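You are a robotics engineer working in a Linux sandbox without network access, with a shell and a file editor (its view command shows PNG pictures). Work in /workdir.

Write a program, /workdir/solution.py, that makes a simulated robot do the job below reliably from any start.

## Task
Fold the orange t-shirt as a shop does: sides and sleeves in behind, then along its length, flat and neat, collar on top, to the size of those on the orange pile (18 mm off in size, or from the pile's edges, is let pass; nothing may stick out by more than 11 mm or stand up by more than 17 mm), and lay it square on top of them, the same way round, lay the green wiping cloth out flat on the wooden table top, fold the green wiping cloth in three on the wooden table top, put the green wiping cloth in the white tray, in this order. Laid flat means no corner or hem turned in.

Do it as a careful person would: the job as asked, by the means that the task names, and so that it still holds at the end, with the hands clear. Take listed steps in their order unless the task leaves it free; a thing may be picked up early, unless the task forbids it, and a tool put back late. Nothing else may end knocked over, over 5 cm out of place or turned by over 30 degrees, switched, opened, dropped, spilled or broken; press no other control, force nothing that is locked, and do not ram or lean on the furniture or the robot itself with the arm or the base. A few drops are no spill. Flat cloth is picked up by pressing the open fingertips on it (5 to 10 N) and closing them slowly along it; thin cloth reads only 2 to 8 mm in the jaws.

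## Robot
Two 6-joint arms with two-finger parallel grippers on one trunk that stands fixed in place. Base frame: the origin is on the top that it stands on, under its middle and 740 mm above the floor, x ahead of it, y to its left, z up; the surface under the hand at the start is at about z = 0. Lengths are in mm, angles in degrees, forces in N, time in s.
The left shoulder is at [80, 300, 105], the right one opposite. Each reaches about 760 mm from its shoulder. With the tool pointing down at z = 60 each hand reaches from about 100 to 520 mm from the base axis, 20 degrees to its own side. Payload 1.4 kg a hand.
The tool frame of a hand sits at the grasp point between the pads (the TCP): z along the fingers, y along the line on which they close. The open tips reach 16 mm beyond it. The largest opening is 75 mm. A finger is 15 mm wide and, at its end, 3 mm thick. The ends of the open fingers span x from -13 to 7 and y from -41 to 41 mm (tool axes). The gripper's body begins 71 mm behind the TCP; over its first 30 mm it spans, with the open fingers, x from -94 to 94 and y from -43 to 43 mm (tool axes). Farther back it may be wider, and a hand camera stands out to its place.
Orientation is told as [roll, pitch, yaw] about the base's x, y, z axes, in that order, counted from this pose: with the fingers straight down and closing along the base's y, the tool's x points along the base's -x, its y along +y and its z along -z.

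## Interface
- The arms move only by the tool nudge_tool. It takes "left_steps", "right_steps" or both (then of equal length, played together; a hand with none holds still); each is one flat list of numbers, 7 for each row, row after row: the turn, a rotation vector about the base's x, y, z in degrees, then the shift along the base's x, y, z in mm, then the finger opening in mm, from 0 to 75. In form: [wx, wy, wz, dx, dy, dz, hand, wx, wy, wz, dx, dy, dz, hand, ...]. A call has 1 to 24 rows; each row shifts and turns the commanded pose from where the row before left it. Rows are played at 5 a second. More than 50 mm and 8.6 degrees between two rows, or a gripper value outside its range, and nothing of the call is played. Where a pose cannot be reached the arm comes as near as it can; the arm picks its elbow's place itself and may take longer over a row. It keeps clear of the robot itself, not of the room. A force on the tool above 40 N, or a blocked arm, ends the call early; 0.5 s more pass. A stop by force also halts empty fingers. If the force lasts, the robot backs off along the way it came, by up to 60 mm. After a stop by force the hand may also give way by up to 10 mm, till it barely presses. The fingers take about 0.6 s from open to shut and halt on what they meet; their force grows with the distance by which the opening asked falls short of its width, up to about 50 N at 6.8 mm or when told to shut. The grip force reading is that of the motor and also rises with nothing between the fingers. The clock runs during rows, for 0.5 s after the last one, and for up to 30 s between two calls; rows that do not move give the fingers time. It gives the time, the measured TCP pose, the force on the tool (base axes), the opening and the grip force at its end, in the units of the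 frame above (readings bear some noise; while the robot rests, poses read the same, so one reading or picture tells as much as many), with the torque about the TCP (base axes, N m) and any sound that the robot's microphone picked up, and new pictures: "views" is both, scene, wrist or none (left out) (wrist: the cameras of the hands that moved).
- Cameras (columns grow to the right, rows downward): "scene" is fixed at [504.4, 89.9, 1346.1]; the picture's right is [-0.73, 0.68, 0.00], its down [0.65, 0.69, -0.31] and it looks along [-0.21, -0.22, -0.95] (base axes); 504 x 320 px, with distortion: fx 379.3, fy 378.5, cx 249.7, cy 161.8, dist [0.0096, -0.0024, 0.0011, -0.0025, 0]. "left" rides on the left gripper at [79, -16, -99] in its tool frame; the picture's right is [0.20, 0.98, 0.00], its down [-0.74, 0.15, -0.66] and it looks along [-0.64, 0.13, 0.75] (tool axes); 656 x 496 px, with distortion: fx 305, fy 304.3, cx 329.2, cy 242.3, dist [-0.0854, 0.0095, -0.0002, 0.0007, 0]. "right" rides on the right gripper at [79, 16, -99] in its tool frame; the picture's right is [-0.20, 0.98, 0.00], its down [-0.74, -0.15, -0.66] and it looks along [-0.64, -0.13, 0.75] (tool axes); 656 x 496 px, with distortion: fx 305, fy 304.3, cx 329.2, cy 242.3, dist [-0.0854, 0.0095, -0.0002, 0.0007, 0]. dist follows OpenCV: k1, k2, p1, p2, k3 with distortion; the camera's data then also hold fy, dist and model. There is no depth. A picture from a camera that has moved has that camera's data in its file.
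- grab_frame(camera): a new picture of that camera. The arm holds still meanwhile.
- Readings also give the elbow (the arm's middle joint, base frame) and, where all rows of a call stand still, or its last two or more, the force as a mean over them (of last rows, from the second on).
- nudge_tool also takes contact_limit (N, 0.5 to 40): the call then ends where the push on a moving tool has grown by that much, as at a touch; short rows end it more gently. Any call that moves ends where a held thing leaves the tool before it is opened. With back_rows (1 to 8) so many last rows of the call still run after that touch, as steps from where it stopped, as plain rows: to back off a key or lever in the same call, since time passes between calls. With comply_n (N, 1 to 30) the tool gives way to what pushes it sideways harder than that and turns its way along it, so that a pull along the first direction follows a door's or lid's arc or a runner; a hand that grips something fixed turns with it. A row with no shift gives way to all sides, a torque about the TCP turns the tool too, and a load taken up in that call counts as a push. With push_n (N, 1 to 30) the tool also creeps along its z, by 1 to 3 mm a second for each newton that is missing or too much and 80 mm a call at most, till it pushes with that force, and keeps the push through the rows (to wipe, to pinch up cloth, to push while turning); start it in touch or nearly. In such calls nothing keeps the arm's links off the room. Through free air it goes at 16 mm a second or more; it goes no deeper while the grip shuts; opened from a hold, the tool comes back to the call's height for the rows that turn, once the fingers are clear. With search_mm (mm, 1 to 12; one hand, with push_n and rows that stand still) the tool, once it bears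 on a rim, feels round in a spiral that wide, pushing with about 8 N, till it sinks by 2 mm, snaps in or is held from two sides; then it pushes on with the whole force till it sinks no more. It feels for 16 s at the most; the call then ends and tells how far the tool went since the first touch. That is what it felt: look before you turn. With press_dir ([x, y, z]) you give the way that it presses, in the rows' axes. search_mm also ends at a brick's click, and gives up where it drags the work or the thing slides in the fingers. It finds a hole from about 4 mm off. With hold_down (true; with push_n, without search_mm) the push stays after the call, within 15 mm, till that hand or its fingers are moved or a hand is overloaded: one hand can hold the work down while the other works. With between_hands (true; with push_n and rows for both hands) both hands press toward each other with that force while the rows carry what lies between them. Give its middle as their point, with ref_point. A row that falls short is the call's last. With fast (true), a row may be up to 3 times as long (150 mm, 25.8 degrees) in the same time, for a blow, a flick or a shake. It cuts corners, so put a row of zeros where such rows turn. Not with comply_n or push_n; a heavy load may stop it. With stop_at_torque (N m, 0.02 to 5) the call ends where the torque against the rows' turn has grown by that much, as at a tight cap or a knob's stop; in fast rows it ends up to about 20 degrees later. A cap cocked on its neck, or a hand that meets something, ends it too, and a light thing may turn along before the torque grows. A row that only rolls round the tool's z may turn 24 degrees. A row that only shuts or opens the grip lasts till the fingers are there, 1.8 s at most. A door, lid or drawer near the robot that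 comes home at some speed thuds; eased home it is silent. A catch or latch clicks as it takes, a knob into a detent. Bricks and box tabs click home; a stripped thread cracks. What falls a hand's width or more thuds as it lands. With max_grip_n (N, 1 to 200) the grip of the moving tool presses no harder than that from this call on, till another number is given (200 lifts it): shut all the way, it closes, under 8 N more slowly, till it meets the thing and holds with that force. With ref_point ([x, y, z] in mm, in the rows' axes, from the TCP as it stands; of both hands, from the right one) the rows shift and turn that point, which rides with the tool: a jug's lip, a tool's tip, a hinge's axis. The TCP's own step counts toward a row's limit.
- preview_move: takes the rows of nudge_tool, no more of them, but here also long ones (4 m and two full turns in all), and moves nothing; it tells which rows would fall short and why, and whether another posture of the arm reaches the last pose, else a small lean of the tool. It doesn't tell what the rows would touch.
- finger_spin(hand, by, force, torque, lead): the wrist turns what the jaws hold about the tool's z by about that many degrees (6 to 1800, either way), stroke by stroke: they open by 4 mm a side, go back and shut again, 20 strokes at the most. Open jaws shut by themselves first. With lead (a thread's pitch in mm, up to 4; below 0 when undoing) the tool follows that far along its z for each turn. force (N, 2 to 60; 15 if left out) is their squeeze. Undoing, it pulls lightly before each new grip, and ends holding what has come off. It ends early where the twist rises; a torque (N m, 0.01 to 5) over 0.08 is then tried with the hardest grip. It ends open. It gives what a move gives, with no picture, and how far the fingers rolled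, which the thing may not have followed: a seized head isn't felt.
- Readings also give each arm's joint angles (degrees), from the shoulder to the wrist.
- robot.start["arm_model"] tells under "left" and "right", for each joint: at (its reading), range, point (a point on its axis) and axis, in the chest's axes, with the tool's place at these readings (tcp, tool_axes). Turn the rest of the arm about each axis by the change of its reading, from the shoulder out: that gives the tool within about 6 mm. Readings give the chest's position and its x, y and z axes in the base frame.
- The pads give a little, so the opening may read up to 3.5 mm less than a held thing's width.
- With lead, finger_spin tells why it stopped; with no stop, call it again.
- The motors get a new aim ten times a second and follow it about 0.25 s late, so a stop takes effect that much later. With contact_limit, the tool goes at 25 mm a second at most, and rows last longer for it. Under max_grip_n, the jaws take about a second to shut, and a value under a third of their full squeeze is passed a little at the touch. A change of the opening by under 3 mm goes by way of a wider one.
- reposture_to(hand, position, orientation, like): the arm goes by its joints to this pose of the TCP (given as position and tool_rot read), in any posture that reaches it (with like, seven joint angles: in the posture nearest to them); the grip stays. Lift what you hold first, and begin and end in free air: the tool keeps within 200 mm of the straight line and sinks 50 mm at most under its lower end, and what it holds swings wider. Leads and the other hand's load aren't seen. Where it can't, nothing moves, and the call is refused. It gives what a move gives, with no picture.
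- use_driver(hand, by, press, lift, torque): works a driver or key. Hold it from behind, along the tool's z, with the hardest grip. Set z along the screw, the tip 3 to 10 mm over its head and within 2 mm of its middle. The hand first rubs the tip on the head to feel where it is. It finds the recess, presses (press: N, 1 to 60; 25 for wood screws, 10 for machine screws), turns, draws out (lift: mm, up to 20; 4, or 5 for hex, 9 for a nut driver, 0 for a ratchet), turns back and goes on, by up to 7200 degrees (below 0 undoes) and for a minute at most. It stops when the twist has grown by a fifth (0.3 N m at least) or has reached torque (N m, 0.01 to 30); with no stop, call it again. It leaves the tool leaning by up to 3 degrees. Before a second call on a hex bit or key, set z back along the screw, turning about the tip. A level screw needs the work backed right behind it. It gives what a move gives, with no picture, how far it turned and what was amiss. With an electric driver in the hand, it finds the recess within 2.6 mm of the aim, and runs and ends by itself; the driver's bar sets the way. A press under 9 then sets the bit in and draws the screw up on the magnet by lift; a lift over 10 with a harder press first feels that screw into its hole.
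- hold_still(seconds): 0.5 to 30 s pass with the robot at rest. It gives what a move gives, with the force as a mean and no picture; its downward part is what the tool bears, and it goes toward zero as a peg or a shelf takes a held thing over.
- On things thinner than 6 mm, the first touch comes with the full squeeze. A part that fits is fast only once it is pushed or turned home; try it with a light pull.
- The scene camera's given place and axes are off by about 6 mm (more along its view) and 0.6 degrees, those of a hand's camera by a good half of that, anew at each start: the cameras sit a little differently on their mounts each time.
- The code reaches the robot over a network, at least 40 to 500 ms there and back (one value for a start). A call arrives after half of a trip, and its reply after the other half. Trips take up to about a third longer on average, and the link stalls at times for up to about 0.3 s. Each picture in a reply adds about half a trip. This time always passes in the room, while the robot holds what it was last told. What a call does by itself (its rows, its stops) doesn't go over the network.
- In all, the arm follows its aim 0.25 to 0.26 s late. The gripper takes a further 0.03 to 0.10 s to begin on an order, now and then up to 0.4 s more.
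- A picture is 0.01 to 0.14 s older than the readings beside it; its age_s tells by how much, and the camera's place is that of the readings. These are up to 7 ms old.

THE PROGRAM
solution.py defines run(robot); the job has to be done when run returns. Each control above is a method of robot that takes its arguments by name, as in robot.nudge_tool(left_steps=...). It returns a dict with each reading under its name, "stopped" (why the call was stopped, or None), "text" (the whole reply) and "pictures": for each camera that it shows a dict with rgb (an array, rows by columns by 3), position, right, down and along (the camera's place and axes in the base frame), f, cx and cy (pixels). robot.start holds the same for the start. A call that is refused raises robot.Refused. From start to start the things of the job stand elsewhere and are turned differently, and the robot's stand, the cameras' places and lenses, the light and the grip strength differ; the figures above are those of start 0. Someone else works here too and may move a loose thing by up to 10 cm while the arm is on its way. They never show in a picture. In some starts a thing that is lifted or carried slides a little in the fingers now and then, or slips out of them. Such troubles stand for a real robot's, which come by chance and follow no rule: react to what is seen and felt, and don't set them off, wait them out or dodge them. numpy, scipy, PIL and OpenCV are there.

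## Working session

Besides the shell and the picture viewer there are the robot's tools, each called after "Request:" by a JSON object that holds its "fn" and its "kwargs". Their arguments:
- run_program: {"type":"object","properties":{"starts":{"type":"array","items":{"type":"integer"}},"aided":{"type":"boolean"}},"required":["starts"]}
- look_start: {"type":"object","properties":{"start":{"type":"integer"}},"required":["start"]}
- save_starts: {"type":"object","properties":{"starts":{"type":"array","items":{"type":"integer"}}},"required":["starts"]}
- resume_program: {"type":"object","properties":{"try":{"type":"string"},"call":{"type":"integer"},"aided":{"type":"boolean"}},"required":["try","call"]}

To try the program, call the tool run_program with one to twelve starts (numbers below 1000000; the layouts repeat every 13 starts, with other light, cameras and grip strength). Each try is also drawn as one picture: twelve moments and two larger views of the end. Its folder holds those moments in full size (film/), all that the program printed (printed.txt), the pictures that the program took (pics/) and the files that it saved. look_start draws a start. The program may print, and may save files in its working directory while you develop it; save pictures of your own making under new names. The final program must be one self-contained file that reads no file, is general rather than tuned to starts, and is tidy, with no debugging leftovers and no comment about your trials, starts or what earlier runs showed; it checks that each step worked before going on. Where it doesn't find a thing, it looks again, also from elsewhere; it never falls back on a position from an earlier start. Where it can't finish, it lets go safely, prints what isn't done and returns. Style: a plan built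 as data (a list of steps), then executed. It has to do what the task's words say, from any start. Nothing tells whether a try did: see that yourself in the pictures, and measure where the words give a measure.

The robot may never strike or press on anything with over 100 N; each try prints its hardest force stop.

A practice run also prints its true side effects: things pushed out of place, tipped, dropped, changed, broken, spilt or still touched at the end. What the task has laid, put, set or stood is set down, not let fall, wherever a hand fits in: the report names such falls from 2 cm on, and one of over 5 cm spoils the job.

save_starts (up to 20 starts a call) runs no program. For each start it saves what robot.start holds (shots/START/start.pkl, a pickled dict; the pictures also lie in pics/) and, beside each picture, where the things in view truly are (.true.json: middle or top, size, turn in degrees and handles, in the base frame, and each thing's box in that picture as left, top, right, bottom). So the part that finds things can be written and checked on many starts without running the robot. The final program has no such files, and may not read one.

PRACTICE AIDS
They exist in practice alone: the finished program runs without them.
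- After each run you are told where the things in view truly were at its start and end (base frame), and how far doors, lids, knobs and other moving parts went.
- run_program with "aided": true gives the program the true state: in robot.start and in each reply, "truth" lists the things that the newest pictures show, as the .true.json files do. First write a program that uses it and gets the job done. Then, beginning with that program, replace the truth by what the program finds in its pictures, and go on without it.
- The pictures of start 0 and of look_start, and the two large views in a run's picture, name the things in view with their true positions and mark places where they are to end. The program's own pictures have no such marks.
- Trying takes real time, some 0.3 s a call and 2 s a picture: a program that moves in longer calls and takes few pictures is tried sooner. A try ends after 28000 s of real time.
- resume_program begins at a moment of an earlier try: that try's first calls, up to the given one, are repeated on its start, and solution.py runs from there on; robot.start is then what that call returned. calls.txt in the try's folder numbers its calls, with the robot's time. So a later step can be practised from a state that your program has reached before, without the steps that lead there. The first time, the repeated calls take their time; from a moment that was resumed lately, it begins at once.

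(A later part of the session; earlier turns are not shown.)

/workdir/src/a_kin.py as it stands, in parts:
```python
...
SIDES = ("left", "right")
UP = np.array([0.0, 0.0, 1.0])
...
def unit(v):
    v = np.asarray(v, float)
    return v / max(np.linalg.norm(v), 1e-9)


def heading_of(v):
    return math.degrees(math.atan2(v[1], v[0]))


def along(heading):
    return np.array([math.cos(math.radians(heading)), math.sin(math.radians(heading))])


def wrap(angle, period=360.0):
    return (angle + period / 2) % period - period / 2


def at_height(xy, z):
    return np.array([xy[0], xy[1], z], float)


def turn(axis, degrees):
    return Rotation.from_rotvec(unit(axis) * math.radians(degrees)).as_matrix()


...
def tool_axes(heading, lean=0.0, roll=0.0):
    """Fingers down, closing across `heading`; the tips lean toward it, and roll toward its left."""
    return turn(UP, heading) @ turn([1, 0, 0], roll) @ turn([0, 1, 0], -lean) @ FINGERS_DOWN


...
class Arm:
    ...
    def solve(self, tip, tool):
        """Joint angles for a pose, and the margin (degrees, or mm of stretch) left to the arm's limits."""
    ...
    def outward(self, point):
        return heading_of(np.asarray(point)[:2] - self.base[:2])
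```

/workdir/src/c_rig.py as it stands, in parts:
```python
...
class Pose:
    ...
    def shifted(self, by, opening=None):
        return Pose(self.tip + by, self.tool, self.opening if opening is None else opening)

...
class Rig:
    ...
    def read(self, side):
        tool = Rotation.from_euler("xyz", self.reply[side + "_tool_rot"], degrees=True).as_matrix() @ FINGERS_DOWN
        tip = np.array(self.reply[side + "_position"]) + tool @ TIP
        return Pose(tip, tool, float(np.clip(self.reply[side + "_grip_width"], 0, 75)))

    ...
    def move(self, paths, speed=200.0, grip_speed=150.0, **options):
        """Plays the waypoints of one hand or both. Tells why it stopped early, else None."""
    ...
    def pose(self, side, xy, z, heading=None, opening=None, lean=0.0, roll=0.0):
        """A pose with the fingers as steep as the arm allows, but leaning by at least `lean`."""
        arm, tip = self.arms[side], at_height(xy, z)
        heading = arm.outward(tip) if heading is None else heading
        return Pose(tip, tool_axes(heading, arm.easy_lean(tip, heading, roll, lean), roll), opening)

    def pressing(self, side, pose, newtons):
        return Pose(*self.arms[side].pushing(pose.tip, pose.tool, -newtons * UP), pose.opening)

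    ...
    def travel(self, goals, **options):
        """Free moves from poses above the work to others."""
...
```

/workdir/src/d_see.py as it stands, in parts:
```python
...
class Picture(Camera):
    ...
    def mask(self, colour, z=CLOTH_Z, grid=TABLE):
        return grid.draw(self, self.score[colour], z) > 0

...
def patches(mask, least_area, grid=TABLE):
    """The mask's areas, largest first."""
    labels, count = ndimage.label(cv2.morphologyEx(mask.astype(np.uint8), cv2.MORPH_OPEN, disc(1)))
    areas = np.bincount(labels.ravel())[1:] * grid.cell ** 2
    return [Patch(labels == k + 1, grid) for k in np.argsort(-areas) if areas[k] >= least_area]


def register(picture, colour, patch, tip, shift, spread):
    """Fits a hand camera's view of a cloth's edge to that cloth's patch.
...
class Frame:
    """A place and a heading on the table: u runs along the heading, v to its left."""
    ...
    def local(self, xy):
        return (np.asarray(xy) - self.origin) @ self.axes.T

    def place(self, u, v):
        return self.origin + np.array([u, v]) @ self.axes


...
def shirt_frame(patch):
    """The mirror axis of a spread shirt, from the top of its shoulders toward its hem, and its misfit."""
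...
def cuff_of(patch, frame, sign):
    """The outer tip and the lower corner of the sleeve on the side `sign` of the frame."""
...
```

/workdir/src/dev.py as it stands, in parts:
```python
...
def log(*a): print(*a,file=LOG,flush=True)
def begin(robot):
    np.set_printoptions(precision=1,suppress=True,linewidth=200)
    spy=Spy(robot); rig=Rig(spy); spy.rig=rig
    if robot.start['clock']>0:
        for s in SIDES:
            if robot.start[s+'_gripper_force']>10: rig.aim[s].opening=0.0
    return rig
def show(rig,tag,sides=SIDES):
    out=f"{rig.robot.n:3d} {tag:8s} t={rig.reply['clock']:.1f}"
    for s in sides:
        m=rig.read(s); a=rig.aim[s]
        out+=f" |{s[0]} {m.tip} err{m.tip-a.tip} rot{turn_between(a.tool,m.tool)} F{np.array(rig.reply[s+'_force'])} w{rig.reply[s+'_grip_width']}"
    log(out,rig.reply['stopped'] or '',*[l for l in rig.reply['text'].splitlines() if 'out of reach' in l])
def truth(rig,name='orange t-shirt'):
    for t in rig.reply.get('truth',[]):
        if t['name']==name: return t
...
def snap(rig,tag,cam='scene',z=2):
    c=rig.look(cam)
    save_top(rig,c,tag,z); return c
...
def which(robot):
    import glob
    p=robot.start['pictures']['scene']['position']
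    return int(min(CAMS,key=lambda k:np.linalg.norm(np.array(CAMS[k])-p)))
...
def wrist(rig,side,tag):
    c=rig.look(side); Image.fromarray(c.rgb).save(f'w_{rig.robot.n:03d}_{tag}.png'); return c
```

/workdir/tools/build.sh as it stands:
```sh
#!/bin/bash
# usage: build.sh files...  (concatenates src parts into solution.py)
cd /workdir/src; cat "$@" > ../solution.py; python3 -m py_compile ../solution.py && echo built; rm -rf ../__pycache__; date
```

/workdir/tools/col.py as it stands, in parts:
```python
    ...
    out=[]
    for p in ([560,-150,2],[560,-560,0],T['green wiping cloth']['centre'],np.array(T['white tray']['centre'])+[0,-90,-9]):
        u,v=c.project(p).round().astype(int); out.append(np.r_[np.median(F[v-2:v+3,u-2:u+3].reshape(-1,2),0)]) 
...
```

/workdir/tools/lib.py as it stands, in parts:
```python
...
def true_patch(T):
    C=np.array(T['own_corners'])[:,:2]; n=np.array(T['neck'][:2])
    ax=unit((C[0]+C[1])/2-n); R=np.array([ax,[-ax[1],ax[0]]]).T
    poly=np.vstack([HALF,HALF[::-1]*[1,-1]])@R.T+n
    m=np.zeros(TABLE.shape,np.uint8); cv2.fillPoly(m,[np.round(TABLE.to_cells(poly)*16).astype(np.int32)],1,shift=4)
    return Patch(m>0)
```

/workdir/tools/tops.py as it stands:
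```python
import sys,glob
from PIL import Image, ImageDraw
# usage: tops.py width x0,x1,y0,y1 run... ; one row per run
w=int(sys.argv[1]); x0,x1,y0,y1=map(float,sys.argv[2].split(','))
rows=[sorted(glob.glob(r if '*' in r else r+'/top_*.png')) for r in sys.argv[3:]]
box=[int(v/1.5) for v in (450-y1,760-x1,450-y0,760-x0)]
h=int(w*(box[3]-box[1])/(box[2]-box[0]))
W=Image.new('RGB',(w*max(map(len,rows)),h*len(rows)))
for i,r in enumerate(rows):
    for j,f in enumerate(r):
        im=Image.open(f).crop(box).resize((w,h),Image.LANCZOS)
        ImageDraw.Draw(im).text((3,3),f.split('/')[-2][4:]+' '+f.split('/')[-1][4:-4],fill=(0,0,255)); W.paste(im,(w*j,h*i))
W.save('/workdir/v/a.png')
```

```bash
cd /workdir && cat > src/x1.py <<'E'

SHIFT={s:np.zeros(2) for s in SIDES}; SPREAD={s:18 for s in SIDES}
def zc(rig,s,xy): return 2+6*(np.linalg.norm(np.array(xy)-rig.arms[s].base[:2])/600)**2
def park(rig):
    R=rig.arms['right'].base[:2]; L=rig.arms['left'].base[:2]
    rig.travel({'right':rig.pose('right',R+200*along(-85),200),'left':rig.pose('left',L+200*along(0),200)})
def survey(rig,tag,colour='orange'):
    park(rig); c=snap(rig,tag); T=truth(rig,'orange t-shirt' if colour=='orange' else 'green wiping cloth')
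    if T: log('TRUTH',tag,rig.reply['clock'],{k:v for k,v in T.items() if k in('centre','top_z','own_corners','neck','lies_open')})
    ps=patches(c.mask(colour),20000 if colour=='orange' else 3000)
    return min(ps,key=lambda p:p.centre[1])
def profile(P,F):
    L=F.local(P.outline); out=[]
    for sg in (1,-1):
        out.append([int(round((L[np.abs(L[:,0]-u)<6,1]*sg).max())) for u in (40,100,170,250,330,410,465)])
    return out
def box_frame(P,heading):
    (c,r),(w,h),a=cv2.minAreaRect(P.outline.astype(np.float32))
    F=Frame((c,r),heading+wrap(a-heading,90)); L=F.local(P.outline)
    return F,np.ptp(L[:,0]),np.ptp(L[:,1])
def pinch(rig,P,grips,F=6,colour='orange',tag='',reg=True):
    """grips: side->(inner, outer, heading). returns hold points (map)"""
    rig.travel({s:rig.pose(s,(i+o)/2-SHIFT[s],40,h,np.linalg.norm(i-o)) for s,(i,o,h) in grips.items()}); show(rig,'above',grips)
    A={};B={}
    for s,(i,o,h) in grips.items():
        if reg:
            c=wrist(rig,s,tag+'above'); d,q=register(c,colour,P,rig.read(s).tip,SHIFT[s],SPREAD[s]); log('reg',getattr(c,'fit',None),q); SHIFT[s]=d; SPREAD[s]=6
        d=SHIFT[s]; z=zc(rig,s,i); A[s]=rig.pose(s,(i+o)/2-d,z,h,np.linalg.norm(i-o)); B[s]=Pose(at_height(i-d,z),A[s].tool,0)
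    rig.move({s:[a.shifted(14*UP),a,rig.pressing(s,a,F*.8)] for s,a in A.items()}); show(rig,'press',grips)
    rig.move({s:[rig.pressing(s,b,F)] for s,b in B.items()},grip_speed=30); show(rig,'shut',grips)
    for s in grips: wrist(rig,s,tag+'shut')
    return B
def up(rig,sides,by=45):
    rig.move({s:[rig.pose(s,rig.aim[s].tip[:2],rig.read(s).tip[2]+by,heading_of(-rig.aim[s].tool[:2,0]) if abs(rig.aim[s].tool[2,0])<.95 else None)] for s in sides})
def side_fold(rig,P,F,sg,how,at=.6,depth=30,height=.38,roll=30,delta=-10):
    s='right'; tag='LR'[sg<0]
    tip,low=cuff_of(P,F,sg); n0=heading_of(low-tip)+90*sg; edge=tip+(low-tip)*at
    line=Frame(F.place(0,sg*105),F.heading); h0=min((wrap(n0+90),wrap(n0-90)),key=abs); inner=edge-depth*along(n0)
    B=pinch(rig,P,{s:(inner,edge+6*along(n0),h0)},tag=tag)[s]; d=SHIFT[s]; z=B.tip[2]
    u,v=line.local(inner); end=line.place(u+delta,-v)-d; a=inner-d
    h1=wrap(2*line.heading-h0); fwd=-sg*along(h1+90)
    path=[B.shifted(8*UP)]; n=10
    for k in range(1,n+1):
        t=k/n; e=(1-math.cos(math.pi*t))/2
        path.append(rig.pose(s,a+(end-a)*e,z+10+abs(v)*height*math.sin(math.pi*t),h0+wrap(h1-h0)*e,0,roll=sg*roll*e))
    rig.move({s:path},speed=200); show(rig,'arc',[s])
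    zs=z+(7 if sg>0 else 11)
    p=lambda f,zz,o,r=0,h=h1,w=0:rig.pose(s,end+fwd*f+along(h1)*w,zz,h,o,roll=sg*r)
    if how=='none':
        rig.move({s:[p(0,z+13,22,roll),p(-30,z+25,22,roll),p(-30,z+60,22,10)]},grip_speed=60,speed=150)
    if how=='stroke':
        rig.move({s:[p(0,z+13,22,roll),p(-30,z+20,22,roll),p(-35,zs+3,5,0),p(45,zs,5,0),p(45,z+60,22,0)]},grip_speed=60,speed=150)
    if how=='through':
        rig.move({s:[p(4,zs+3,14,0),p(55,zs,14,-10),p(55,z+60,22,0)]},grip_speed=60,speed=100)
    if how in('rake','rakepat'):
        h2=min((wrap(h1+90),wrap(h1-90)),key=lambda h:abs(wrap(h-rig.arms[s].outward(end))))
        rig.move({s:[p(0,z+13,22,roll),p(-30,z+25,22,roll),p(-35,z+35,50,0,h2,-10),p(-35,zs+2,50,0,h2,-10),p(45,zs,50,0,h2,-10),p(45,z+40,50,0,h2,-10)]},grip_speed=100,speed=300)
        if how=='rakepat':
            q=p(3,z+3,40,0,h2,-10); rig.move({s:[q.shifted(30*UP),q,rig.pressing(s,q,5),rig.pressing(s,q,5),q.shifted(45*UP)]})
    if how=='pat':
        q=p(-6,z+3,14,0); rig.move({s:[p(0,z+13,22,roll),p(-30,z+25,22,roll),p(30,z+45,14,0),p(25,z+22,14,0),q.shifted(10*UP),rig.pressing(s,q,5),rig.pressing(s,q,5),q.shifted(45*UP)]},grip_speed=60)
    show(rig,how,[s])
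    rig.move({s:[rig.pose(s,end+[-70,0],50,0,70)]},speed=400,grip_speed=400); wrist(rig,s,tag+'after')
def slide(rig,s,at,h,to,dh,F=4,opening=75,zadd=0):
    d=SHIFT[s]; A=rig.pose(s,at-d,zc(rig,s,at)+zadd,h,opening)
    rig.travel({s:A.shifted(50*UP)}); n=int(max(np.linalg.norm(to-at)/25,abs(dh)/12))+1
    rig.move({s:[A,rig.pressing(s,A,F)]}); show(rig,'press',[s])
    path=[rig.pose(s,at+(to-at)*k/n-d,zc(rig,s,at+(to-at)*k/n)+zadd,h+dh*k/n,opening) for k in range(1,n+1)]
    rig.move({s:[rig.pressing(s,q,F) for q in path]},speed=130); show(rig,'slid',[s]); wrist(rig,s,'slid')
    rig.move({s:[path[-1].shifted(50*UP)]})
def dump(rig):
    s='right'; A=rig.pose(s,(420,-250),3,0,60)
    rig.travel({s:A.shifted(30*UP)}); rig.move({s:[rig.pressing(s,A,6),rig.pressing(s,A.shifted(.1*UP,0),6)]},grip_speed=80)
    rig.travel({s:rig.pose(s,(560,-250),380,None,0)}); rig.travel({s:rig.pose(s,(815,-290),230,None,0)}); rig.move({s:[rig.aim[s].shifted(UP,60)]},grip_speed=200)
    rig.travel({s:rig.pose(s,(500,-300),200,None,60)})
E
cat > src/e5.py <<'E'
def length_fold(rig,P,kind,H,hi):
    F,L,W=box_frame(P,0); F=Frame(F.place(-L/2,0),F.heading); log('strip',F.origin,F.heading,L,W)
    if kind=='one':
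        grips={'right':(F.place(48,0),F.place(8,0),F.heading+90)}
    elif kind=='a':
        grips={s:(F.place(46,sg*88),F.place(4,sg*88),F.heading-sg*90) for s,sg in (('left',1),('right',-1))}
    else:
        grips={s:(F.place(34,sg*(W/2-34)),F.place(34,sg*(W/2+5)),F.heading) for s,sg in (('left',1),('right',-1))}
    B=pinch(rig,P,grips,tag='len')
    uv={s:F.local(g[0]) for s,g in grips.items()}; u0=np.mean([q[0] for q in uv.values()])
    def at(u,z,share):
        out={}
        for s,g in grips.items():
            xy=F.place(u,uv[s][1])-SHIFT[s]; arm=rig.arms[s]; tip=at_height(xy,z)
            best=None
            for tilt in np.arange(0,91,3.):
                tool=turn([*along(arm.outward(tip)+90),0],-tilt)@tool_axes(g[2]); m=arm.solve(tip,tool)[1]
                if best is None or min(m,8)>best[0]: best=(min(m,8),tool)
            out[s]=Pose(tip,best[1],0)
        return out
    def go(pts,**kw):
        ps=[at(u,z,0) for u,z in pts]; r=rig.move({s:[p[s] for p in ps] for s in grips},**kw); show(rig,'go',grips)
    hem=L
    if kind!='one':
        go([(u0,20),(u0+5,H/2),(u0+10,H)],speed=150); c=snap(rig,'lifted')
        T=truth(rig); log(T['own_corners']); Q=min(patches(c.mask('orange'),8000),key=lambda p:-F.local(p.outline)[:,0].max()*(abs(F.local(p.centre)[1])<150)); hem=F.local(Q.outline)[:,0].max(); log('hem',hem)
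        for s in grips: wrist(rig,s,'lifted')
        u1=u0+10; z1=H
    else: u1=u0; z1=15; go([(u0,15)])
    end=hem+3-u0
    pts=[]
    for k in range(1,11):
        t=k/10; e=(1-math.cos(math.pi*t))/2
        pts.append((u1+(end-u1)*e, z1*(1-t)**2+22*(1-(1-t)**2)+hi*math.sin(math.pi*t)))
    go(pts[:6],speed=200); snap(rig,'mid')
    for s in grips: wrist(rig,s,'mid')
    go(pts[6:],speed=150)
    for s in grips: wrist(rig,s,'land')
    rig.move({s:[rig.aim[s].shifted(2*UP,22),rig.aim[s].shifted(2*UP-40*rig.aim[s].tool[:,2],22)] for s in grips},grip_speed=60); up(rig,grips,30)
def shirt(rig,how,kind,H,hi):
    P=survey(rig,'start'); F,mis=shirt_frame(P)
    for sg in (1,-1):
        side_fold(rig,P,F,sg,how); P=survey(rig,'fold'); log(profile(P,F))
    F,L,W=box_frame(P,0)
    if kind!='one':
        slide(rig,'right',F.place(10,0),F.heading+90,np.array([425,-170.]),-F.heading); P=survey(rig,'slid')
    length_fold(rig,P,kind,H,hi); P=survey(rig,'half'); F,L,W=box_frame(P,0); log('pack',F.origin,F.heading,L,W)
    c=F.origin
    if kind=='one':
        slide(rig,'right',c,0,np.array([420,-220.]),0,zadd=8); P=survey(rig,'slid'); F,L,W=box_frame(P,0); c=F.origin
    o=rig.arms['right'].outward(c); slide(rig,'right',c,o+90,np.array([400,-210.]),-180,zadd=8); P=survey(rig,'spun'); F,L,W=box_frame(P,0); log('pack',F.origin,F.heading,L,W)
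    rig.travel({'right':rig.pose('right',F.place(-150,0),70,0,70)}); wrist(rig,'right','end'); park(rig)
def green(rig,k,shake):
    dump(rig); P=survey(rig,'start','green'); T=truth(rig,'green wiping cloth'); s='right'
    C=np.array(T['own_corners'])[:,:2]; c=np.array(T['centre'][:2])
    g=c if k is None else C[k]+28*unit(c-C[k]); h=rig.arms[s].outward(g); n=along(h+90)
    rig.travel({s:rig.pose(s,c,130,None,70)}); wrist(rig,s,'over')
    A=rig.pose(s,g,3,h,45); rig.travel({s:A.shifted(70*UP)}); rig.move({s:[A,rig.pressing(s,A,5)]}); wrist(rig,s,'press'); rig.move({s:[rig.pressing(s,A.shifted(.1*UP,0),6)]},grip_speed=30); show(rig,'shut',[s])
    rig.travel({s:rig.pose(s,g+[40,40],200,None,0)}); rig.travel({s:rig.pose(s,(560,-330),430,None,0),'left':rig.pose('left',(400,80),230,-75,70,lean=60)}); show(rig,'hang'); wrist(rig,'left','hang'); log(truth(rig,'green wiping cloth'))
    if shake:
        a=rig.aim[s]; rig.move({s:[a.shifted(-60*UP),a.shifted(30*UP),a.shifted(-60*UP),a.shifted(30*UP),a]},speed=700); wrist(rig,'left','shaken'); log(truth(rig,'green wiping cloth'))
    rig.move({s:[rig.pose(s,(560-330*t,-330+180*t),z,None,0) for t,z in ((0,360),(.2,260),(.4,170),(.6,90),(.8,40),(1,14))]},speed=250); show(rig,'laid',[s])
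    rig.move({s:[rig.aim[s].shifted(UP,30)]},grip_speed=80); up(rig,[s],60)
    P=survey(rig,'laid','green'); rig.travel({s:rig.pose(s,P.centre,220,None,70)}); wrist(rig,s,'over'); park(rig)
def run(robot):
    rig=begin(robot); n=which(robot)
    V={1:('stroke','one',0,90),2:('through','one',0,150),4:('rake','a',180,20),5:('rakepat','a',180,70),6:('pat','b',180,20),7:('through','b',180,70),10:('stroke','a',140,0),11:('rakepat','b',140,0)}
    if n in V: shirt(rig,*V[n])
    else: green(rig,*{0:(3,0),3:(2,1),8:(None,0),12:(3,1)}[n])
E
sed -i 's/^SHIFT=.*//' src/dev.py; tools/build.sh a_kin.py b_cam.py c_rig.py d_see.py dev.py x1.py e5.py
```

```text
built
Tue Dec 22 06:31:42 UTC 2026
```

Request:
{"fn": "run_program", "kwargs": {"starts": [1,2,4,5,6,7,10,11,0,3,8,12], "aided": true}}

```text
start 1: the program ran to its end; ended at 84 s after 57 calls; force stops 0; side effects: none; picture: runs/008_start1/film.png
truly, at the start (base frame, mm): orange t-shirt middle [441.0, -249.0, 2.0], its own corners (two of the hem, then the upper outer ends) [[701.0, -67.0, 2.0], [701.0, -431.0, 3.0], [314.0, -524.0, 3.0], [314.0, 26.0, 3.0]], the middle of its top edge [217.0, -249.0, 2.0], 100% lying open; green wiping cloth middle [142.0, -624.0, 16.0], its own corners [[146.0, -738.0, 1.0], [97.0, -679.0, 1.0], [15.0, -573.0, 1.0], [222.0, -669.0, 1.0]], 29% lying open; wooden table top top [340.0, -159.0, 0.0], turned 90.0 degrees; wiper tray top [258.0, 216.0, 4.0], turned -89.0 degrees; white tray middle [258.0, 216.0, 13.0], turned -89.0 degrees; folded orange t-shirt middle [523.0, 164.0, 31.0], turned 100.0 degrees; folded orange t-shirt middle [520.0, 165.0, 10.0], turned 97.0 degrees
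truly, at the end (base frame, mm): orange t-shirt middle [418.0, -191.0, 15.0], its own corners (two of the hem, then the upper outer ends) [[439.0, -349.0, 6.0], [289.0, -287.0, 7.0], [478.0, -137.0, 20.0], [411.0, -195.0, 15.0]], the middle of its top edge [380.0, -263.0, 13.0], 27% lying open; green wiping cloth middle [142.0, -624.0, 16.0], its own corners [[146.0, -738.0, 1.0], [97.0, -679.0, 1.0], [15.0, -573.0, 1.0], [222.0, -669.0, 1.0]], 29% lying open; wooden table top top [340.0, -159.0, 0.0], turned 90.0 degrees; wiper tray top [258.0, 216.0, 4.0], turned -89.0 degrees; white tray middle [258.0, 216.0, 13.0], turned -89.0 degrees; folded orange t-shirt middle [523.0, 164.0, 31.0], turned 100.0 degrees; folded orange t-shirt middle [520.0, 165.0, 10.0], turned 97.0 degrees

start 2: the program ran to its end; ended at 83 s after 57 calls; force stops 0; side effects: none; picture: runs/008_start2/film.png
truly, at the start (base frame, mm): orange t-shirt middle [441.0, -249.0, 2.0], its own corners (two of the hem, then the upper outer ends) [[701.0, -67.0, 2.0], [701.0, -431.0, 3.0], [314.0, -524.0, 3.0], [314.0, 26.0, 3.0]], the middle of its top edge [217.0, -249.0, 2.0], 100% lying open; green wiping cloth middle [171.0, -631.0, 16.0], its own corners [[224.0, -726.0, 1.0], [159.0, -712.0, 1.0], [66.0, -648.0, 1.0], [236.0, -661.0, 3.0]], 27% lying open; wooden table top top [340.0, -159.0, 0.0], turned 90.0 degrees; wiper tray top [258.0, 222.0, 4.0], turned 109.0 degrees; white tray middle [258.0, 222.0, 13.0], turned 109.0 degrees; folded orange t-shirt middle [573.0, 213.0, 31.0], turned 93.0 degrees; folded orange t-shirt middle [573.0, 219.0, 10.0], turned 91.0 degrees
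truly, at the end (base frame, mm): orange t-shirt middle [450.0, -207.0, 15.0], its own corners (two of the hem, then the upper outer ends) [[387.0, -353.0, 11.0], [297.0, -228.0, 6.0], [520.0, -213.0, 9.0], [448.0, -182.0, 9.0]], the middle of its top edge [356.0, -260.0, 15.0], 27% lying open; green wiping cloth middle [171.0, -631.0, 16.0], its own corners [[224.0, -726.0, 1.0], [159.0, -712.0, 1.0], [66.0, -648.0, 1.0], [236.0, -661.0, 3.0]], 27% lying open; wooden table top top [340.0, -159.0, 0.0], turned 90.0 degrees; wiper tray top [258.0, 222.0, 4.0], turned 109.0 degrees; white tray middle [258.0, 222.0, 13.0], turned 109.0 degrees; folded orange t-shirt middle [573.0, 213.0, 31.0], turned 93.0 degrees; folded orange t-shirt middle [573.0, 219.0, 10.0], turned 91.0 degrees

start 4: the program ran to its end; ended at 98 s after 64 calls; force stops 0; side effects: none; picture: runs/008_start4/film.png
truly, at the start (base frame, mm): orange t-shirt middle [441.0, -249.0, 2.0], its own corners (two of the hem, then the upper outer ends) [[701.0, -67.0, 2.0], [701.0, -431.0, 3.0], [314.0, -524.0, 3.0], [314.0, 26.0, 3.0]], the middle of its top edge [217.0, -249.0, 2.0], 100% lying open; green wiping cloth middle [200.0, -637.0, 19.0], its own corners [[201.0, -751.0, 8.0], [160.0, -697.0, 1.0], [101.0, -624.0, 1.0], [304.0, -678.0, 1.0]], 27% lying open; wooden table top top [340.0, -159.0, 0.0], turned 90.0 degrees; wiper tray top [267.0, 240.0, 4.0], turned -77.0 degrees; white tray middle [267.0, 240.0, 13.0], turned -77.0 degrees; folded orange t-shirt middle [566.0, 133.0, 31.0], turned 94.0 degrees; folded orange t-shirt middle [566.0, 139.0, 10.0], turned 91.0 degrees
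truly, at the end (base frame, mm): orange t-shirt middle [417.0, -201.0, 9.0], its own corners (two of the hem, then the upper outer ends) [[665.0, -124.0, 7.0], [645.0, -304.0, 6.0], [275.0, -169.0, 12.0], [306.0, -221.0, 19.0]], the middle of its top edge [211.0, -220.0, 2.0], 51% lying open; green wiping cloth middle [200.0, -637.0, 19.0], its own corners [[201.0, -751.0, 8.0], [160.0, -697.0, 1.0], [101.0, -624.0, 1.0], [304.0, -678.0, 1.0]], 27% lying open; wooden table top top [340.0, -159.0, 0.0], turned 90.0 degrees; wiper tray top [267.0, 240.0, 4.0], turned -77.0 degrees; white tray middle [267.0, 240.0, 13.0], turned -77.0 degrees; folded orange t-shirt middle [597.0, 122.0, 31.0], turned 93.0 degrees; folded orange t-shirt middle [593.0, 130.0, 10.0], turned 90.0 degrees

start 5: the program ran to its end; ended at 100 s after 66 calls; force stops 0; side effects: none; picture: runs/008_start5/film.png
truly, at the start (base frame, mm): orange t-shirt middle [441.0, -249.0, 2.0], its own corners (two of the hem, then the upper outer ends) [[701.0, -67.0, 2.0], [701.0, -431.0, 3.0], [314.0, -524.0, 3.0], [314.0, 26.0, 3.0]], the middle of its top edge [217.0, -249.0, 2.0], 100% lying open; green wiping cloth middle [137.0, -631.0, 19.0], its own corners [[176.0, -738.0, 6.0], [123.0, -707.0, 1.0], [35.0, -634.0, 1.0], [247.0, -623.0, 1.0]], 27% lying open; wooden table top top [340.0, -159.0, 0.0], turned 90.0 degrees; wiper tray top [290.0, 226.0, 4.0], turned 90.0 degrees; white tray middle [290.0, 226.0, 13.0], turned 90.0 degrees; folded orange t-shirt middle [556.0, 151.0, 31.0], turned 104.0 degrees; folded orange t-shirt middle [554.0, 153.0, 10.0], turned 101.0 degrees
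truly, at the end (base frame, mm): orange t-shirt middle [367.0, -218.0, 11.0], its own corners (two of the hem, then the upper outer ends) [[491.0, -399.0, 7.0], [354.0, -430.0, 6.0], [322.0, -158.0, 26.0], [365.0, -99.0, 21.0]], the middle of its top edge [269.0, -76.0, 2.0], 41% lying open; green wiping cloth middle [137.0, -631.0, 19.0], its own corners [[176.0, -738.0, 6.0], [123.0, -707.0, 1.0], [35.0, -634.0, 1.0], [247.0, -623.0, 1.0]], 27% lying open; wooden table top top [340.0, -159.0, 0.0], turned 90.0 degrees; wiper tray top [290.0, 226.0, 4.0], turned 90.0 degrees; white tray middle [290.0, 226.0, 13.0], turned 90.0 degrees; folded orange t-shirt middle [556.0, 151.0, 31.0], turned 104.0 degrees; folded orange t-shirt middle [554.0, 153.0, 10.0], turned 101.0 degrees

start 6: the program ran to its end; ended at 99 s after 64 calls; force stops 0; side effects: none; picture: runs/008_start6/film.png
truly, at the start (base frame, mm): orange t-shirt middle [441.0, -249.0, 2.0], its own corners (two of the hem, then the upper outer ends) [[701.0, -67.0, 2.0], [701.0, -431.0, 3.0], [314.0, -524.0, 3.0], [314.0, 26.0, 3.0]], the middle of its top edge [217.0, -249.0, 2.0], 100% lying open; green wiping cloth middle [216.0, -639.0, 17.0], its own corners [[221.0, -756.0, 8.0], [186.0, -708.0, 1.0], [104.0, -635.0, 1.0], [313.0, -668.0, 2.0]], 30% lying open; wooden table top top [340.0, -159.0, 0.0], turned 90.0 degrees; wiper tray top [251.0, 267.0, 4.0], turned -92.0 degrees; white tray middle [251.0, 267.0, 13.0], turned -92.0 degrees; folded orange t-shirt middle [524.0, 190.0, 31.0], turned 86.0 degrees; folded orange t-shirt middle [526.0, 201.0, 10.0], turned 84.0 degrees
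truly, at the end (base frame, mm): orange t-shirt middle [390.0, -236.0, 15.0], its own corners (two of the hem, then the upper outer ends) [[303.0, -341.0, 9.0], [272.0, -162.0, 9.0], [388.0, -192.0, 5.0], [379.0, -241.0, 7.0]], the middle of its top edge [349.0, -229.0, 20.0], 26% lying open; green wiping cloth middle [216.0, -639.0, 17.0], its own corners [[221.0, -756.0, 8.0], [186.0, -708.0, 1.0], [104.0, -635.0, 1.0], [313.0, -668.0, 2.0]], 30% lying open; wooden table top top [340.0, -159.0, 0.0], turned 90.0 degrees; wiper tray top [251.0, 267.0, 4.0], turned -92.0 degrees; white tray middle [251.0, 267.0, 13.0], turned -92.0 degrees; folded orange t-shirt middle [524.0, 190.0, 31.0], turned 86.0 degrees; folded orange t-shirt middle [526.0, 201.0, 10.0], turned 84.0 degrees

start 7: the program ran to its end; ended at 86 s after 64 calls; force stops 0; side effects: none; picture: runs/008_start7/film.png
truly, at the start (base frame, mm): orange t-shirt middle [441.0, -249.0, 2.0], its own corners (two of the hem, then the upper outer ends) [[701.0, -67.0, 2.0], [701.0, -431.0, 3.0], [314.0, -524.0, 3.0], [314.0, 26.0, 3.0]], the middle of its top edge [217.0, -249.0, 2.0], 100% lying open; green wiping cloth middle [178.0, -642.0, 19.0], its own corners [[216.0, -750.0, 1.0], [147.0, -708.0, 1.0], [57.0, -626.0, 1.0], [262.0, -684.0, 1.0]], 28% lying open; wooden table top top [340.0, -159.0, 0.0], turned 90.0 degrees; wiper tray top [290.0, 226.0, 4.0], turned 90.0 degrees; white tray middle [290.0, 226.0, 13.0], turned 90.0 degrees; folded orange t-shirt middle [574.0, 187.0, 31.0], turned 94.0 degrees; folded orange t-shirt middle [573.0, 193.0, 10.0], turned 91.0 degrees
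truly, at the end (base frame, mm): orange t-shirt middle [406.0, -196.0, 12.0], its own corners (two of the hem, then the upper outer ends) [[576.0, -334.0, 9.0], [424.0, -396.0, 10.0], [410.0, -131.0, 41.0], [360.0, -133.0, 24.0]], the middle of its top edge [289.0, -63.0, 2.0], 41% lying open; green wiping cloth middle [178.0, -642.0, 19.0], its own corners [[216.0, -750.0, 1.0], [147.0, -708.0, 1.0], [57.0, -626.0, 1.0], [262.0, -684.0, 1.0]], 28% lying open; wooden table top top [340.0, -159.0, 0.0], turned 90.0 degrees; wiper tray top [290.0, 226.0, 4.0], turned 90.0 degrees; white tray middle [290.0, 226.0, 13.0], turned 90.0 degrees; folded orange t-shirt middle [574.0, 187.0, 31.0], turned 94.0 degrees; folded orange t-shirt middle [573.0, 193.0, 10.0], turned 91.0 degrees

start 10: the program ran to its end; ended at 98 s after 64 calls; force stops 0; side effects: none; picture: runs/008_start10/film.png
truly, at the start (base frame, mm): orange t-shirt middle [441.0, -249.0, 2.0], its own corners (two of the hem, then the upper outer ends) [[701.0, -67.0, 2.0], [701.0, -431.0, 3.0], [314.0, -524.0, 3.0], [314.0, 26.0, 3.0]], the middle of its top edge [217.0, -249.0, 2.0], 100% lying open; green wiping cloth middle [175.0, -628.0, 16.0], its own corners [[197.0, -733.0, 1.0], [140.0, -693.0, 1.0], [45.0, -611.0, 1.0], [254.0, -658.0, 1.0]], 30% lying open; wooden table top top [340.0, -159.0, 0.0], turned 90.0 degrees; wiper tray top [290.0, 226.0, 4.0], turned 90.0 degrees; white tray middle [290.0, 226.0, 13.0], turned 90.0 degrees; folded orange t-shirt middle [552.0, 226.0, 31.0], turned 97.0 degrees; folded orange t-shirt middle [550.0, 230.0, 10.0], turned 94.0 degrees
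truly, at the end (base frame, mm): orange t-shirt middle [397.0, -229.0, 13.0], its own corners (two of the hem, then the upper outer ends) [[496.0, -342.0, 7.0], [363.0, -417.0, 6.0], [454.0, -160.0, 43.0], [399.0, -132.0, 20.0]], the middle of its top edge [455.0, -60.0, 2.0], 36% lying open; green wiping cloth middle [175.0, -628.0, 16.0], its own corners [[197.0, -733.0, 1.0], [140.0, -693.0, 1.0], [45.0, -611.0, 1.0], [254.0, -658.0, 1.0]], 30% lying open; wooden table top top [340.0, -159.0, 0.0], turned 90.0 degrees; wiper tray top [290.0, 226.0, 4.0], turned 90.0 degrees; white tray middle [290.0, 226.0, 13.0], turned 90.0 degrees; folded orange t-shirt middle [552.0, 226.0, 31.0], turned 97.0 degrees

start 11: the program ran to its end; ended at 105 s after 65 calls; force stops 0; side effects: none; picture: runs/008_start11/film.png
truly, at the start (base frame, mm): orange t-shirt middle [441.0, -249.0, 2.0], its own corners (two of the hem, then the upper outer ends) [[701.0, -67.0, 2.0], [701.0, -431.0, 3.0], [314.0, -524.0, 3.0], [314.0, 26.0, 3.0]], the middle of its top edge [217.0, -249.0, 2.0], 100% lying open; green wiping cloth middle [232.0, -627.0, 16.0], its own corners [[232.0, -738.0, 1.0], [195.0, -689.0, 1.0], [113.0, -564.0, 1.0], [323.0, -657.0, 4.0]], 30% lying open; wooden table top top [340.0, -159.0, 0.0], turned 90.0 degrees; wiper tray top [290.0, 226.0, 4.0], turned 90.0 degrees; white tray middle [290.0, 226.0, 13.0], turned 90.0 degrees; folded orange t-shirt middle [548.0, 145.0, 31.0], turned 94.0 degrees; folded orange t-shirt middle [547.0, 151.0, 10.0], turned 92.0 degrees
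truly, at the end (base frame, mm): orange t-shirt middle [419.0, -190.0, 13.0], its own corners (two of the hem, then the upper outer ends) [[566.0, -275.0, 11.0], [423.0, -353.0, 7.0], [441.0, -167.0, 4.0], [392.0, -209.0, 9.0]], the middle of its top edge [403.0, -202.0, 24.0], 32% lying open; green wiping cloth middle [232.0, -627.0, 16.0], its own corners [[232.0, -738.0, 1.0], [195.0, -689.0, 1.0], [113.0, -564.0, 1.0], [323.0, -657.0, 4.0]], 30% lying open; wooden table top top [340.0, -159.0, 0.0], turned 90.0 degrees; wiper tray top [290.0, 226.0, 4.0], turned 90.0 degrees; white tray middle [290.0, 226.0, 13.0], turned 90.0 degrees; folded orange t-shirt middle [548.0, 145.0, 31.0], turned 94.0 degrees; folded orange t-shirt middle [547.0, 151.0, 10.0], turned 92.0 degrees

start 0: the program ran to its end; ended at 45 s after 25 calls; force stops 0; side effects: camp tee on the floor; picture: runs/008_start0/film.png
truly, at the start (base frame, mm): orange t-shirt middle [423.0, -229.0, 2.0], its own corners (two of the hem, then the upper outer ends) [[686.0, -51.0, 2.0], [679.0, -416.0, 3.0], [291.0, -501.0, 3.0], [301.0, 48.0, 3.0]], the middle of its top edge [199.0, -225.0, 2.0], 100% lying open; green wiping cloth middle [230.0, -614.0, 20.0], its own corners [[243.0, -724.0, 3.0], [199.0, -675.0, 1.0], [108.0, -598.0, 4.0], [307.0, -653.0, 1.0]], 28% lying open; wooden table top top [340.0, -159.0, 0.0], turned 90.0 degrees; wiper tray top [265.0, 266.0, 4.0], turned 76.0 degrees; white tray middle [265.0, 266.0, 13.0], turned 76.0 degrees; folded orange t-shirt middle [554.0, 129.0, 31.0], turned 83.0 degrees; folded orange t-shirt middle [557.0, 143.0, 10.0], turned 80.0 degrees
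truly, at the end (base frame, mm): orange t-shirt middle [786.0, -218.0, -726.0], its own corners (two of the hem, then the upper outer ends) [[912.0, -310.0, -738.0], [860.0, -306.0, -728.0], [811.0, -351.0, -739.0], [939.0, -198.0, -739.0]], the middle of its top edge [678.0, -259.0, -737.0], 32% lying open; green wiping cloth middle [286.0, -216.0, 15.0], its own corners [[339.0, -96.0, 1.0], [387.0, -338.0, 1.0], [340.0, -291.0, 17.0], [210.0, -128.0, 33.0]], 32% lying open; wooden table top top [340.0, -159.0, 0.0], turned 90.0 degrees; wiper tray top [265.0, 266.0, 4.0], turned 76.0 degrees; white tray middle [265.0, 266.0, 13.0], turned 76.0 degrees; folded orange t-shirt middle [554.0, 129.0, 31.0], turned 83.0 degrees; folded orange t-shirt middle [557.0, 143.0, 10.0], turned 80.0 degrees

start 3: the program ran to its end; ended at 47 s after 27 calls; force stops 0; side effects: camp tee on the floor; picture: runs/008_start3/film.png
truly, at the start (base frame, mm): orange t-shirt middle [391.0, -249.0, 2.0], its own corners (two of the hem, then the upper outer ends) [[651.0, -67.0, 2.0], [651.0, -431.0, 3.0], [264.0, -524.0, 3.0], [264.0, 26.0, 3.0]], the middle of its top edge [167.0, -249.0, 2.0], 100% lying open; green wiping cloth middle [98.0, -620.0, 20.0], its own corners [[127.0, -715.0, 5.0], [67.0, -678.0, 1.0], [-25.0, -602.0, 4.0], [180.0, -660.0, 1.0]], 23% lying open; wooden table top top [290.0, -159.0, 0.0], turned 90.0 degrees; wiper tray top [240.0, 226.0, 4.0], turned 90.0 degrees; white tray middle [240.0, 226.0, 13.0], turned 90.0 degrees; folded orange t-shirt middle [515.0, 91.0, 31.0], turned 91.0 degrees; folded orange t-shirt middle [518.0, 99.0, 10.0], turned 89.0 degrees
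truly, at the end (base frame, mm): orange t-shirt middle [883.0, -273.0, -713.0], its own corners (two of the hem, then the upper outer ends) [[948.0, -197.0, -738.0], [833.0, -407.0, -738.0], [844.0, -353.0, -739.0], [744.0, -221.0, -737.0]], the middle of its top edge [762.0, -288.0, -734.0], 26% lying open; green wiping cloth middle [397.0, -241.0, 11.0], its own corners [[475.0, -257.0, 1.0], [493.0, -342.0, 1.0], [216.0, -177.0, 17.0], [420.0, -152.0, 11.0]], 38% lying open; wooden table top top [290.0, -159.0, 0.0], turned 90.0 degrees; wiper tray top [240.0, 226.0, 4.0], turned 90.0 degrees; white tray middle [240.0, 226.0, 13.0], turned 90.0 degrees; folded orange t-shirt middle [515.0, 91.0, 31.0], turned 91.0 degrees; folded orange t-shirt middle [518.0, 99.0, 10.0], turned 89.0 degrees

start 8: the program ran to its end; ended at 49 s after 25 calls; force stops 0; side effects: camp tee on the floor; picture: runs/008_start8/film.png
truly, at the start (base frame, mm): orange t-shirt middle [401.0, -233.0, 2.0], its own corners (two of the hem, then the upper outer ends) [[662.0, -52.0, 2.0], [659.0, -417.0, 3.0], [272.0, -506.0, 3.0], [276.0, 42.0, 3.0]], the middle of its top edge [177.0, -231.0, 2.0], 100% lying open; green wiping cloth middle [136.0, -647.0, 18.0], its own corners [[155.0, -756.0, 9.0], [110.0, -717.0, 1.0], [3.0, -608.0, 6.0], [206.0, -686.0, 6.0]], 27% lying open; wooden table top top [290.0, -159.0, 0.0], turned 90.0 degrees; wiper tray top [240.0, 226.0, 4.0], turned 90.0 degrees; folded orange t-shirt middle [500.0, 212.0, 31.0], turned 91.0 degrees; folded orange t-shirt middle [502.0, 220.0, 10.0], turned 89.0 degrees; white tray middle [240.0, 226.0, 13.0], turned 90.0 degrees
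truly, at the end (base frame, mm): orange t-shirt middle [882.0, -308.0, -722.0], its own corners (two of the hem, then the upper outer ends) [[955.0, -260.0, -738.0], [858.0, -417.0, -739.0], [929.0, -334.0, -739.0], [912.0, -151.0, -739.0]], the middle of its top edge [718.0, -346.0, -729.0], 31% lying open; green wiping cloth middle [252.0, -168.0, 17.0], its own corners [[320.0, -173.0, 1.0], [319.0, -198.0, 1.0], [233.0, -285.0, 16.0], [286.0, -151.0, 15.0]], 22% lying open; wooden table top top [290.0, -159.0, 0.0], turned 90.0 degrees; wiper tray top [240.0, 226.0, 4.0], turned 90.0 degrees; white tray middle [240.0, 226.0, 13.0], turned 90.0 degrees; folded orange t-shirt middle [500.0, 212.0, 31.0], turned 91.0 degrees; folded orange t-shirt middle [502.0, 220.0, 10.0], turned 89.0 degrees

start 12: the program ran to its end; ended at 55 s after 27 calls; force stops 0; side effects: camp tee on the floor; picture: runs/008_start12/film.png
truly, at the start (base frame, mm): orange t-shirt middle [423.0, -234.0, 2.0], its own corners (two of the hem, then the upper outer ends) [[685.0, -55.0, 2.0], [680.0, -420.0, 3.0], [292.0, -507.0, 3.0], [300.0, 42.0, 3.0]], the middle of its top edge [199.0, -231.0, 2.0], 100% lying open; green wiping cloth middle [190.0, -632.0, 21.0], its own corners [[202.0, -729.0, 6.0], [130.0, -676.0, 1.0], [81.0, -585.0, 1.0], [255.0, -700.0, 1.0]], 23% lying open; wooden table top top [340.0, -159.0, 0.0], turned 90.0 degrees; wiper tray top [290.0, 226.0, 4.0], turned 90.0 degrees; white tray middle [290.0, 226.0, 13.0], turned 90.0 degrees; folded orange t-shirt middle [547.0, 225.0, 31.0], turned 93.0 degrees; folded orange t-shirt middle [547.0, 232.0, 10.0], turned 91.0 degrees
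truly, at the end (base frame, mm): orange t-shirt middle [853.0, -297.0, -719.0], its own corners (two of the hem, then the upper outer ends) [[1051.0, -224.0, -738.0], [856.0, -432.0, -738.0], [920.0, -316.0, -739.0], [889.0, -201.0, -739.0]], the middle of its top edge [670.0, -316.0, -722.0], 35% lying open; green wiping cloth middle [405.0, -237.0, 9.0], its own corners [[540.0, -335.0, 1.0], [508.0, -257.0, 1.0], [381.0, -272.0, 2.0], [282.0, -125.0, 6.0]], 41% lying open; wooden table top top [340.0, -159.0, 0.0], turned 90.0 degrees; wiper tray top [290.0, 226.0, 4.0], turned 90.0 degrees; white tray middle [290.0, 226.0, 13.0], turned 90.0 degrees; folded orange t-shirt middle [547.0, 225.0, 31.0], turned 93.0 degrees
```

```bash
cd /workdir && python3 tools/tops.py 190 100,760,-500,20 runs/008_start{1,2,4,5} && cp v/a.png v/b.png && python3 tools/tops.py 190 100,760,-500,20 runs/008_start{6,7,10,11}; for s in 1 2 4 5 6 7 10 11; do echo == $s; grep -E "^TRUTH" runs/008_start$s/log.txt | sed -E "s/.*TRUTH (\S+) .*top_z': ([0-9.]+).*/\1 \2/" | tr '\n' ' '; grep -E "^(\[\[[0-9]+,|pack|hem|strip)" runs/008_start$s/log.txt | cut -c1-90; done
```

```text
== 1
start 7.0 fold 31.0 fold 31.0 half 63.0 slid 57.0 spun 50.0 [[82, 86, 86, 92, 94, 93, 89], [156, 264, 246, 178, 178, 177, 179]]
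[[78, 82, 86, 94, 94, 93, 89], [100, 100, 102, 100, 102, 101, 101]]
strip [ 208. -262.] 0.0 490.0 196.00000000000003
pack [ 570.6 -262.7] 1.080924153327942 257.5390679227711 202.52999079602512
pack [ 405.6 -225. ] -23.008865356445312 201.23687672581522 254.7487359069881
== 2
start 7.0 fold 28.0 fold 42.0 half 72.0 slid 51.0 spun 46.0 [[96, 95, 91, 93, 93, 92, 90], [154, 261, 247, 177, 177, 178, 180]]
[[88, 89, 89, 91, 91, 90, 90], [102, 101, 101, 99, 95, 94, 92]]
strip [ 196.8 -255.1] 0.7073193788528442 492.35754163076615 193.12108569456078
pack [ 558. -253.] 0.0 260.0 198.0
pack [ 418.5 -218.2] 34.79602813720703 254.06746383520087 196.33371079939562
== 4
start 7.0 fold 27.0 fold 27.0 slid 27.0 half 27.0 spun 36.0 [[112, 110, 106, 106, 105, 105, 105], [160, 264, 248, 178, 179, 179, 179]]
[[104, 106, 102, 104, 105, 103, 103], [120, 112, 108, 106, 103, 103, 101]]
strip [ 192.3 -214.8] 4.289153099060059 488.37836196368755 230.50262070285112
hem 488.3783620887643
pack [ 435.5 -197.2] 4.064947128295898 488.179974062819 230.43407222158834
pack [ 435.  -189.4] 1.8279682397842407 483.0306603921206 230.49966224418816
== 5
start 7.0 fold 31.0 fold 30.0 slid 30.0 half 30.0 spun 61.0 [[115, 114, 106, 104, 99, 95, 92], [159, 262, 246, 176, 179, 179, 181]]
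[[109, 108, 102, 102, 99, 95, 93], [113, 115, 112, 112, 109, 109, 107]]
strip [ 191.2 -226.7] 5.848921775817871 488.6137263394761 229.02585638623881
hem 488.61374187954425
pack [ 433.8 -202.6] 5.347081184387207 488.4170677406818 230.95120622912827
pack [ 381.9 -231.4] 25.52969741821289 229.03833631564083 431.1404909784765
== 6
start 7.0 fold 29.0 fold 45.0 slid 44.0 half 55.0 spun 60.0 [[113, 111, 106, 104, 102, 102, 101], [157, 263, 249, 178, 178, 178, 177]]
[[105, 105, 100, 98, 100, 100, 101], [117, 115, 109, 104, 100, 98, 93]]
strip [ 196.9 -234.8] 7.161933422088623 490.924902156254 228.4028840087492
hem 426.94631947470634
pack [ 534.1 -176.6] -2.1610794067382812 234.51233270749927 218.29745830719588
pack [ 394.5 -232. ] 10.203973770141602 229.62965317814786 222.89783921056892
== 7
start 7.0 fold 28.0 fold 44.0 slid 46.0 half 45.0 spun 52.0 [[101, 99, 96, 95, 96, 92, 93], [159, 265, 248, 177, 180, 180, 179]]
[[95, 95, 94, 95, 95, 92, 93], [103, 107, 104, 101, 103, 102, 105]]
strip [ 185.  -211.8] 1.539838194847107 486.8993772512042 224.74676782786082
hem 486.84560001381874
pack [ 434.7 -209.5] -0.29083251953125 481.9328789390431 215.08354393535996
pack [ 411.3 -215.1] 32.708648681640625 203.5023593865045 428.3878155872483
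== 10
start 7.0 fold 27.0 fold 36.0 slid 35.0 half 35.0 spun 53.0 [[118, 118, 112, 108, 108, 105, 103], [160, 264, 244, 176, 178, 179, 179]]
[[107, 108, 106, 106, 106, 101, 99], [96, 96, 98, 100, 96, 91, 89]]
strip [ 182.6 -189. ] 0.8223709464073181 490.5810420564129 207.5767027710251
hem 490.5810319473969
pack [ 427.9 -185.5] 0.8343456387519836 490.617879592976 207.62846968248323
pack [ 424.6 -226.3] -9.799850463867188 241.0846336063165 403.01409730609413
== 11
start 7.0 fold 29.0 fold 29.0 slid 29.0 half 57.0 spun 61.0 [[119, 113, 105, 103, 101, 97, 93], [155, 263, 249, 179, 179, 179, 181]]
[[111, 107, 103, 101, 101, 95, 93], [113, 111, 109, 105, 105, 107, 107]]
strip [ 190.  -234.1] 6.3099565505981445 488.3217300467595 226.84811817630478
hem 449.45285929817385
pack [ 603.7 -183. ] 4.289153099060059 253.1390448993598 222.57488596970268
pack [ 422.  -220.6] 25.76932716369629 222.71573571388512 264.4516463742166
```

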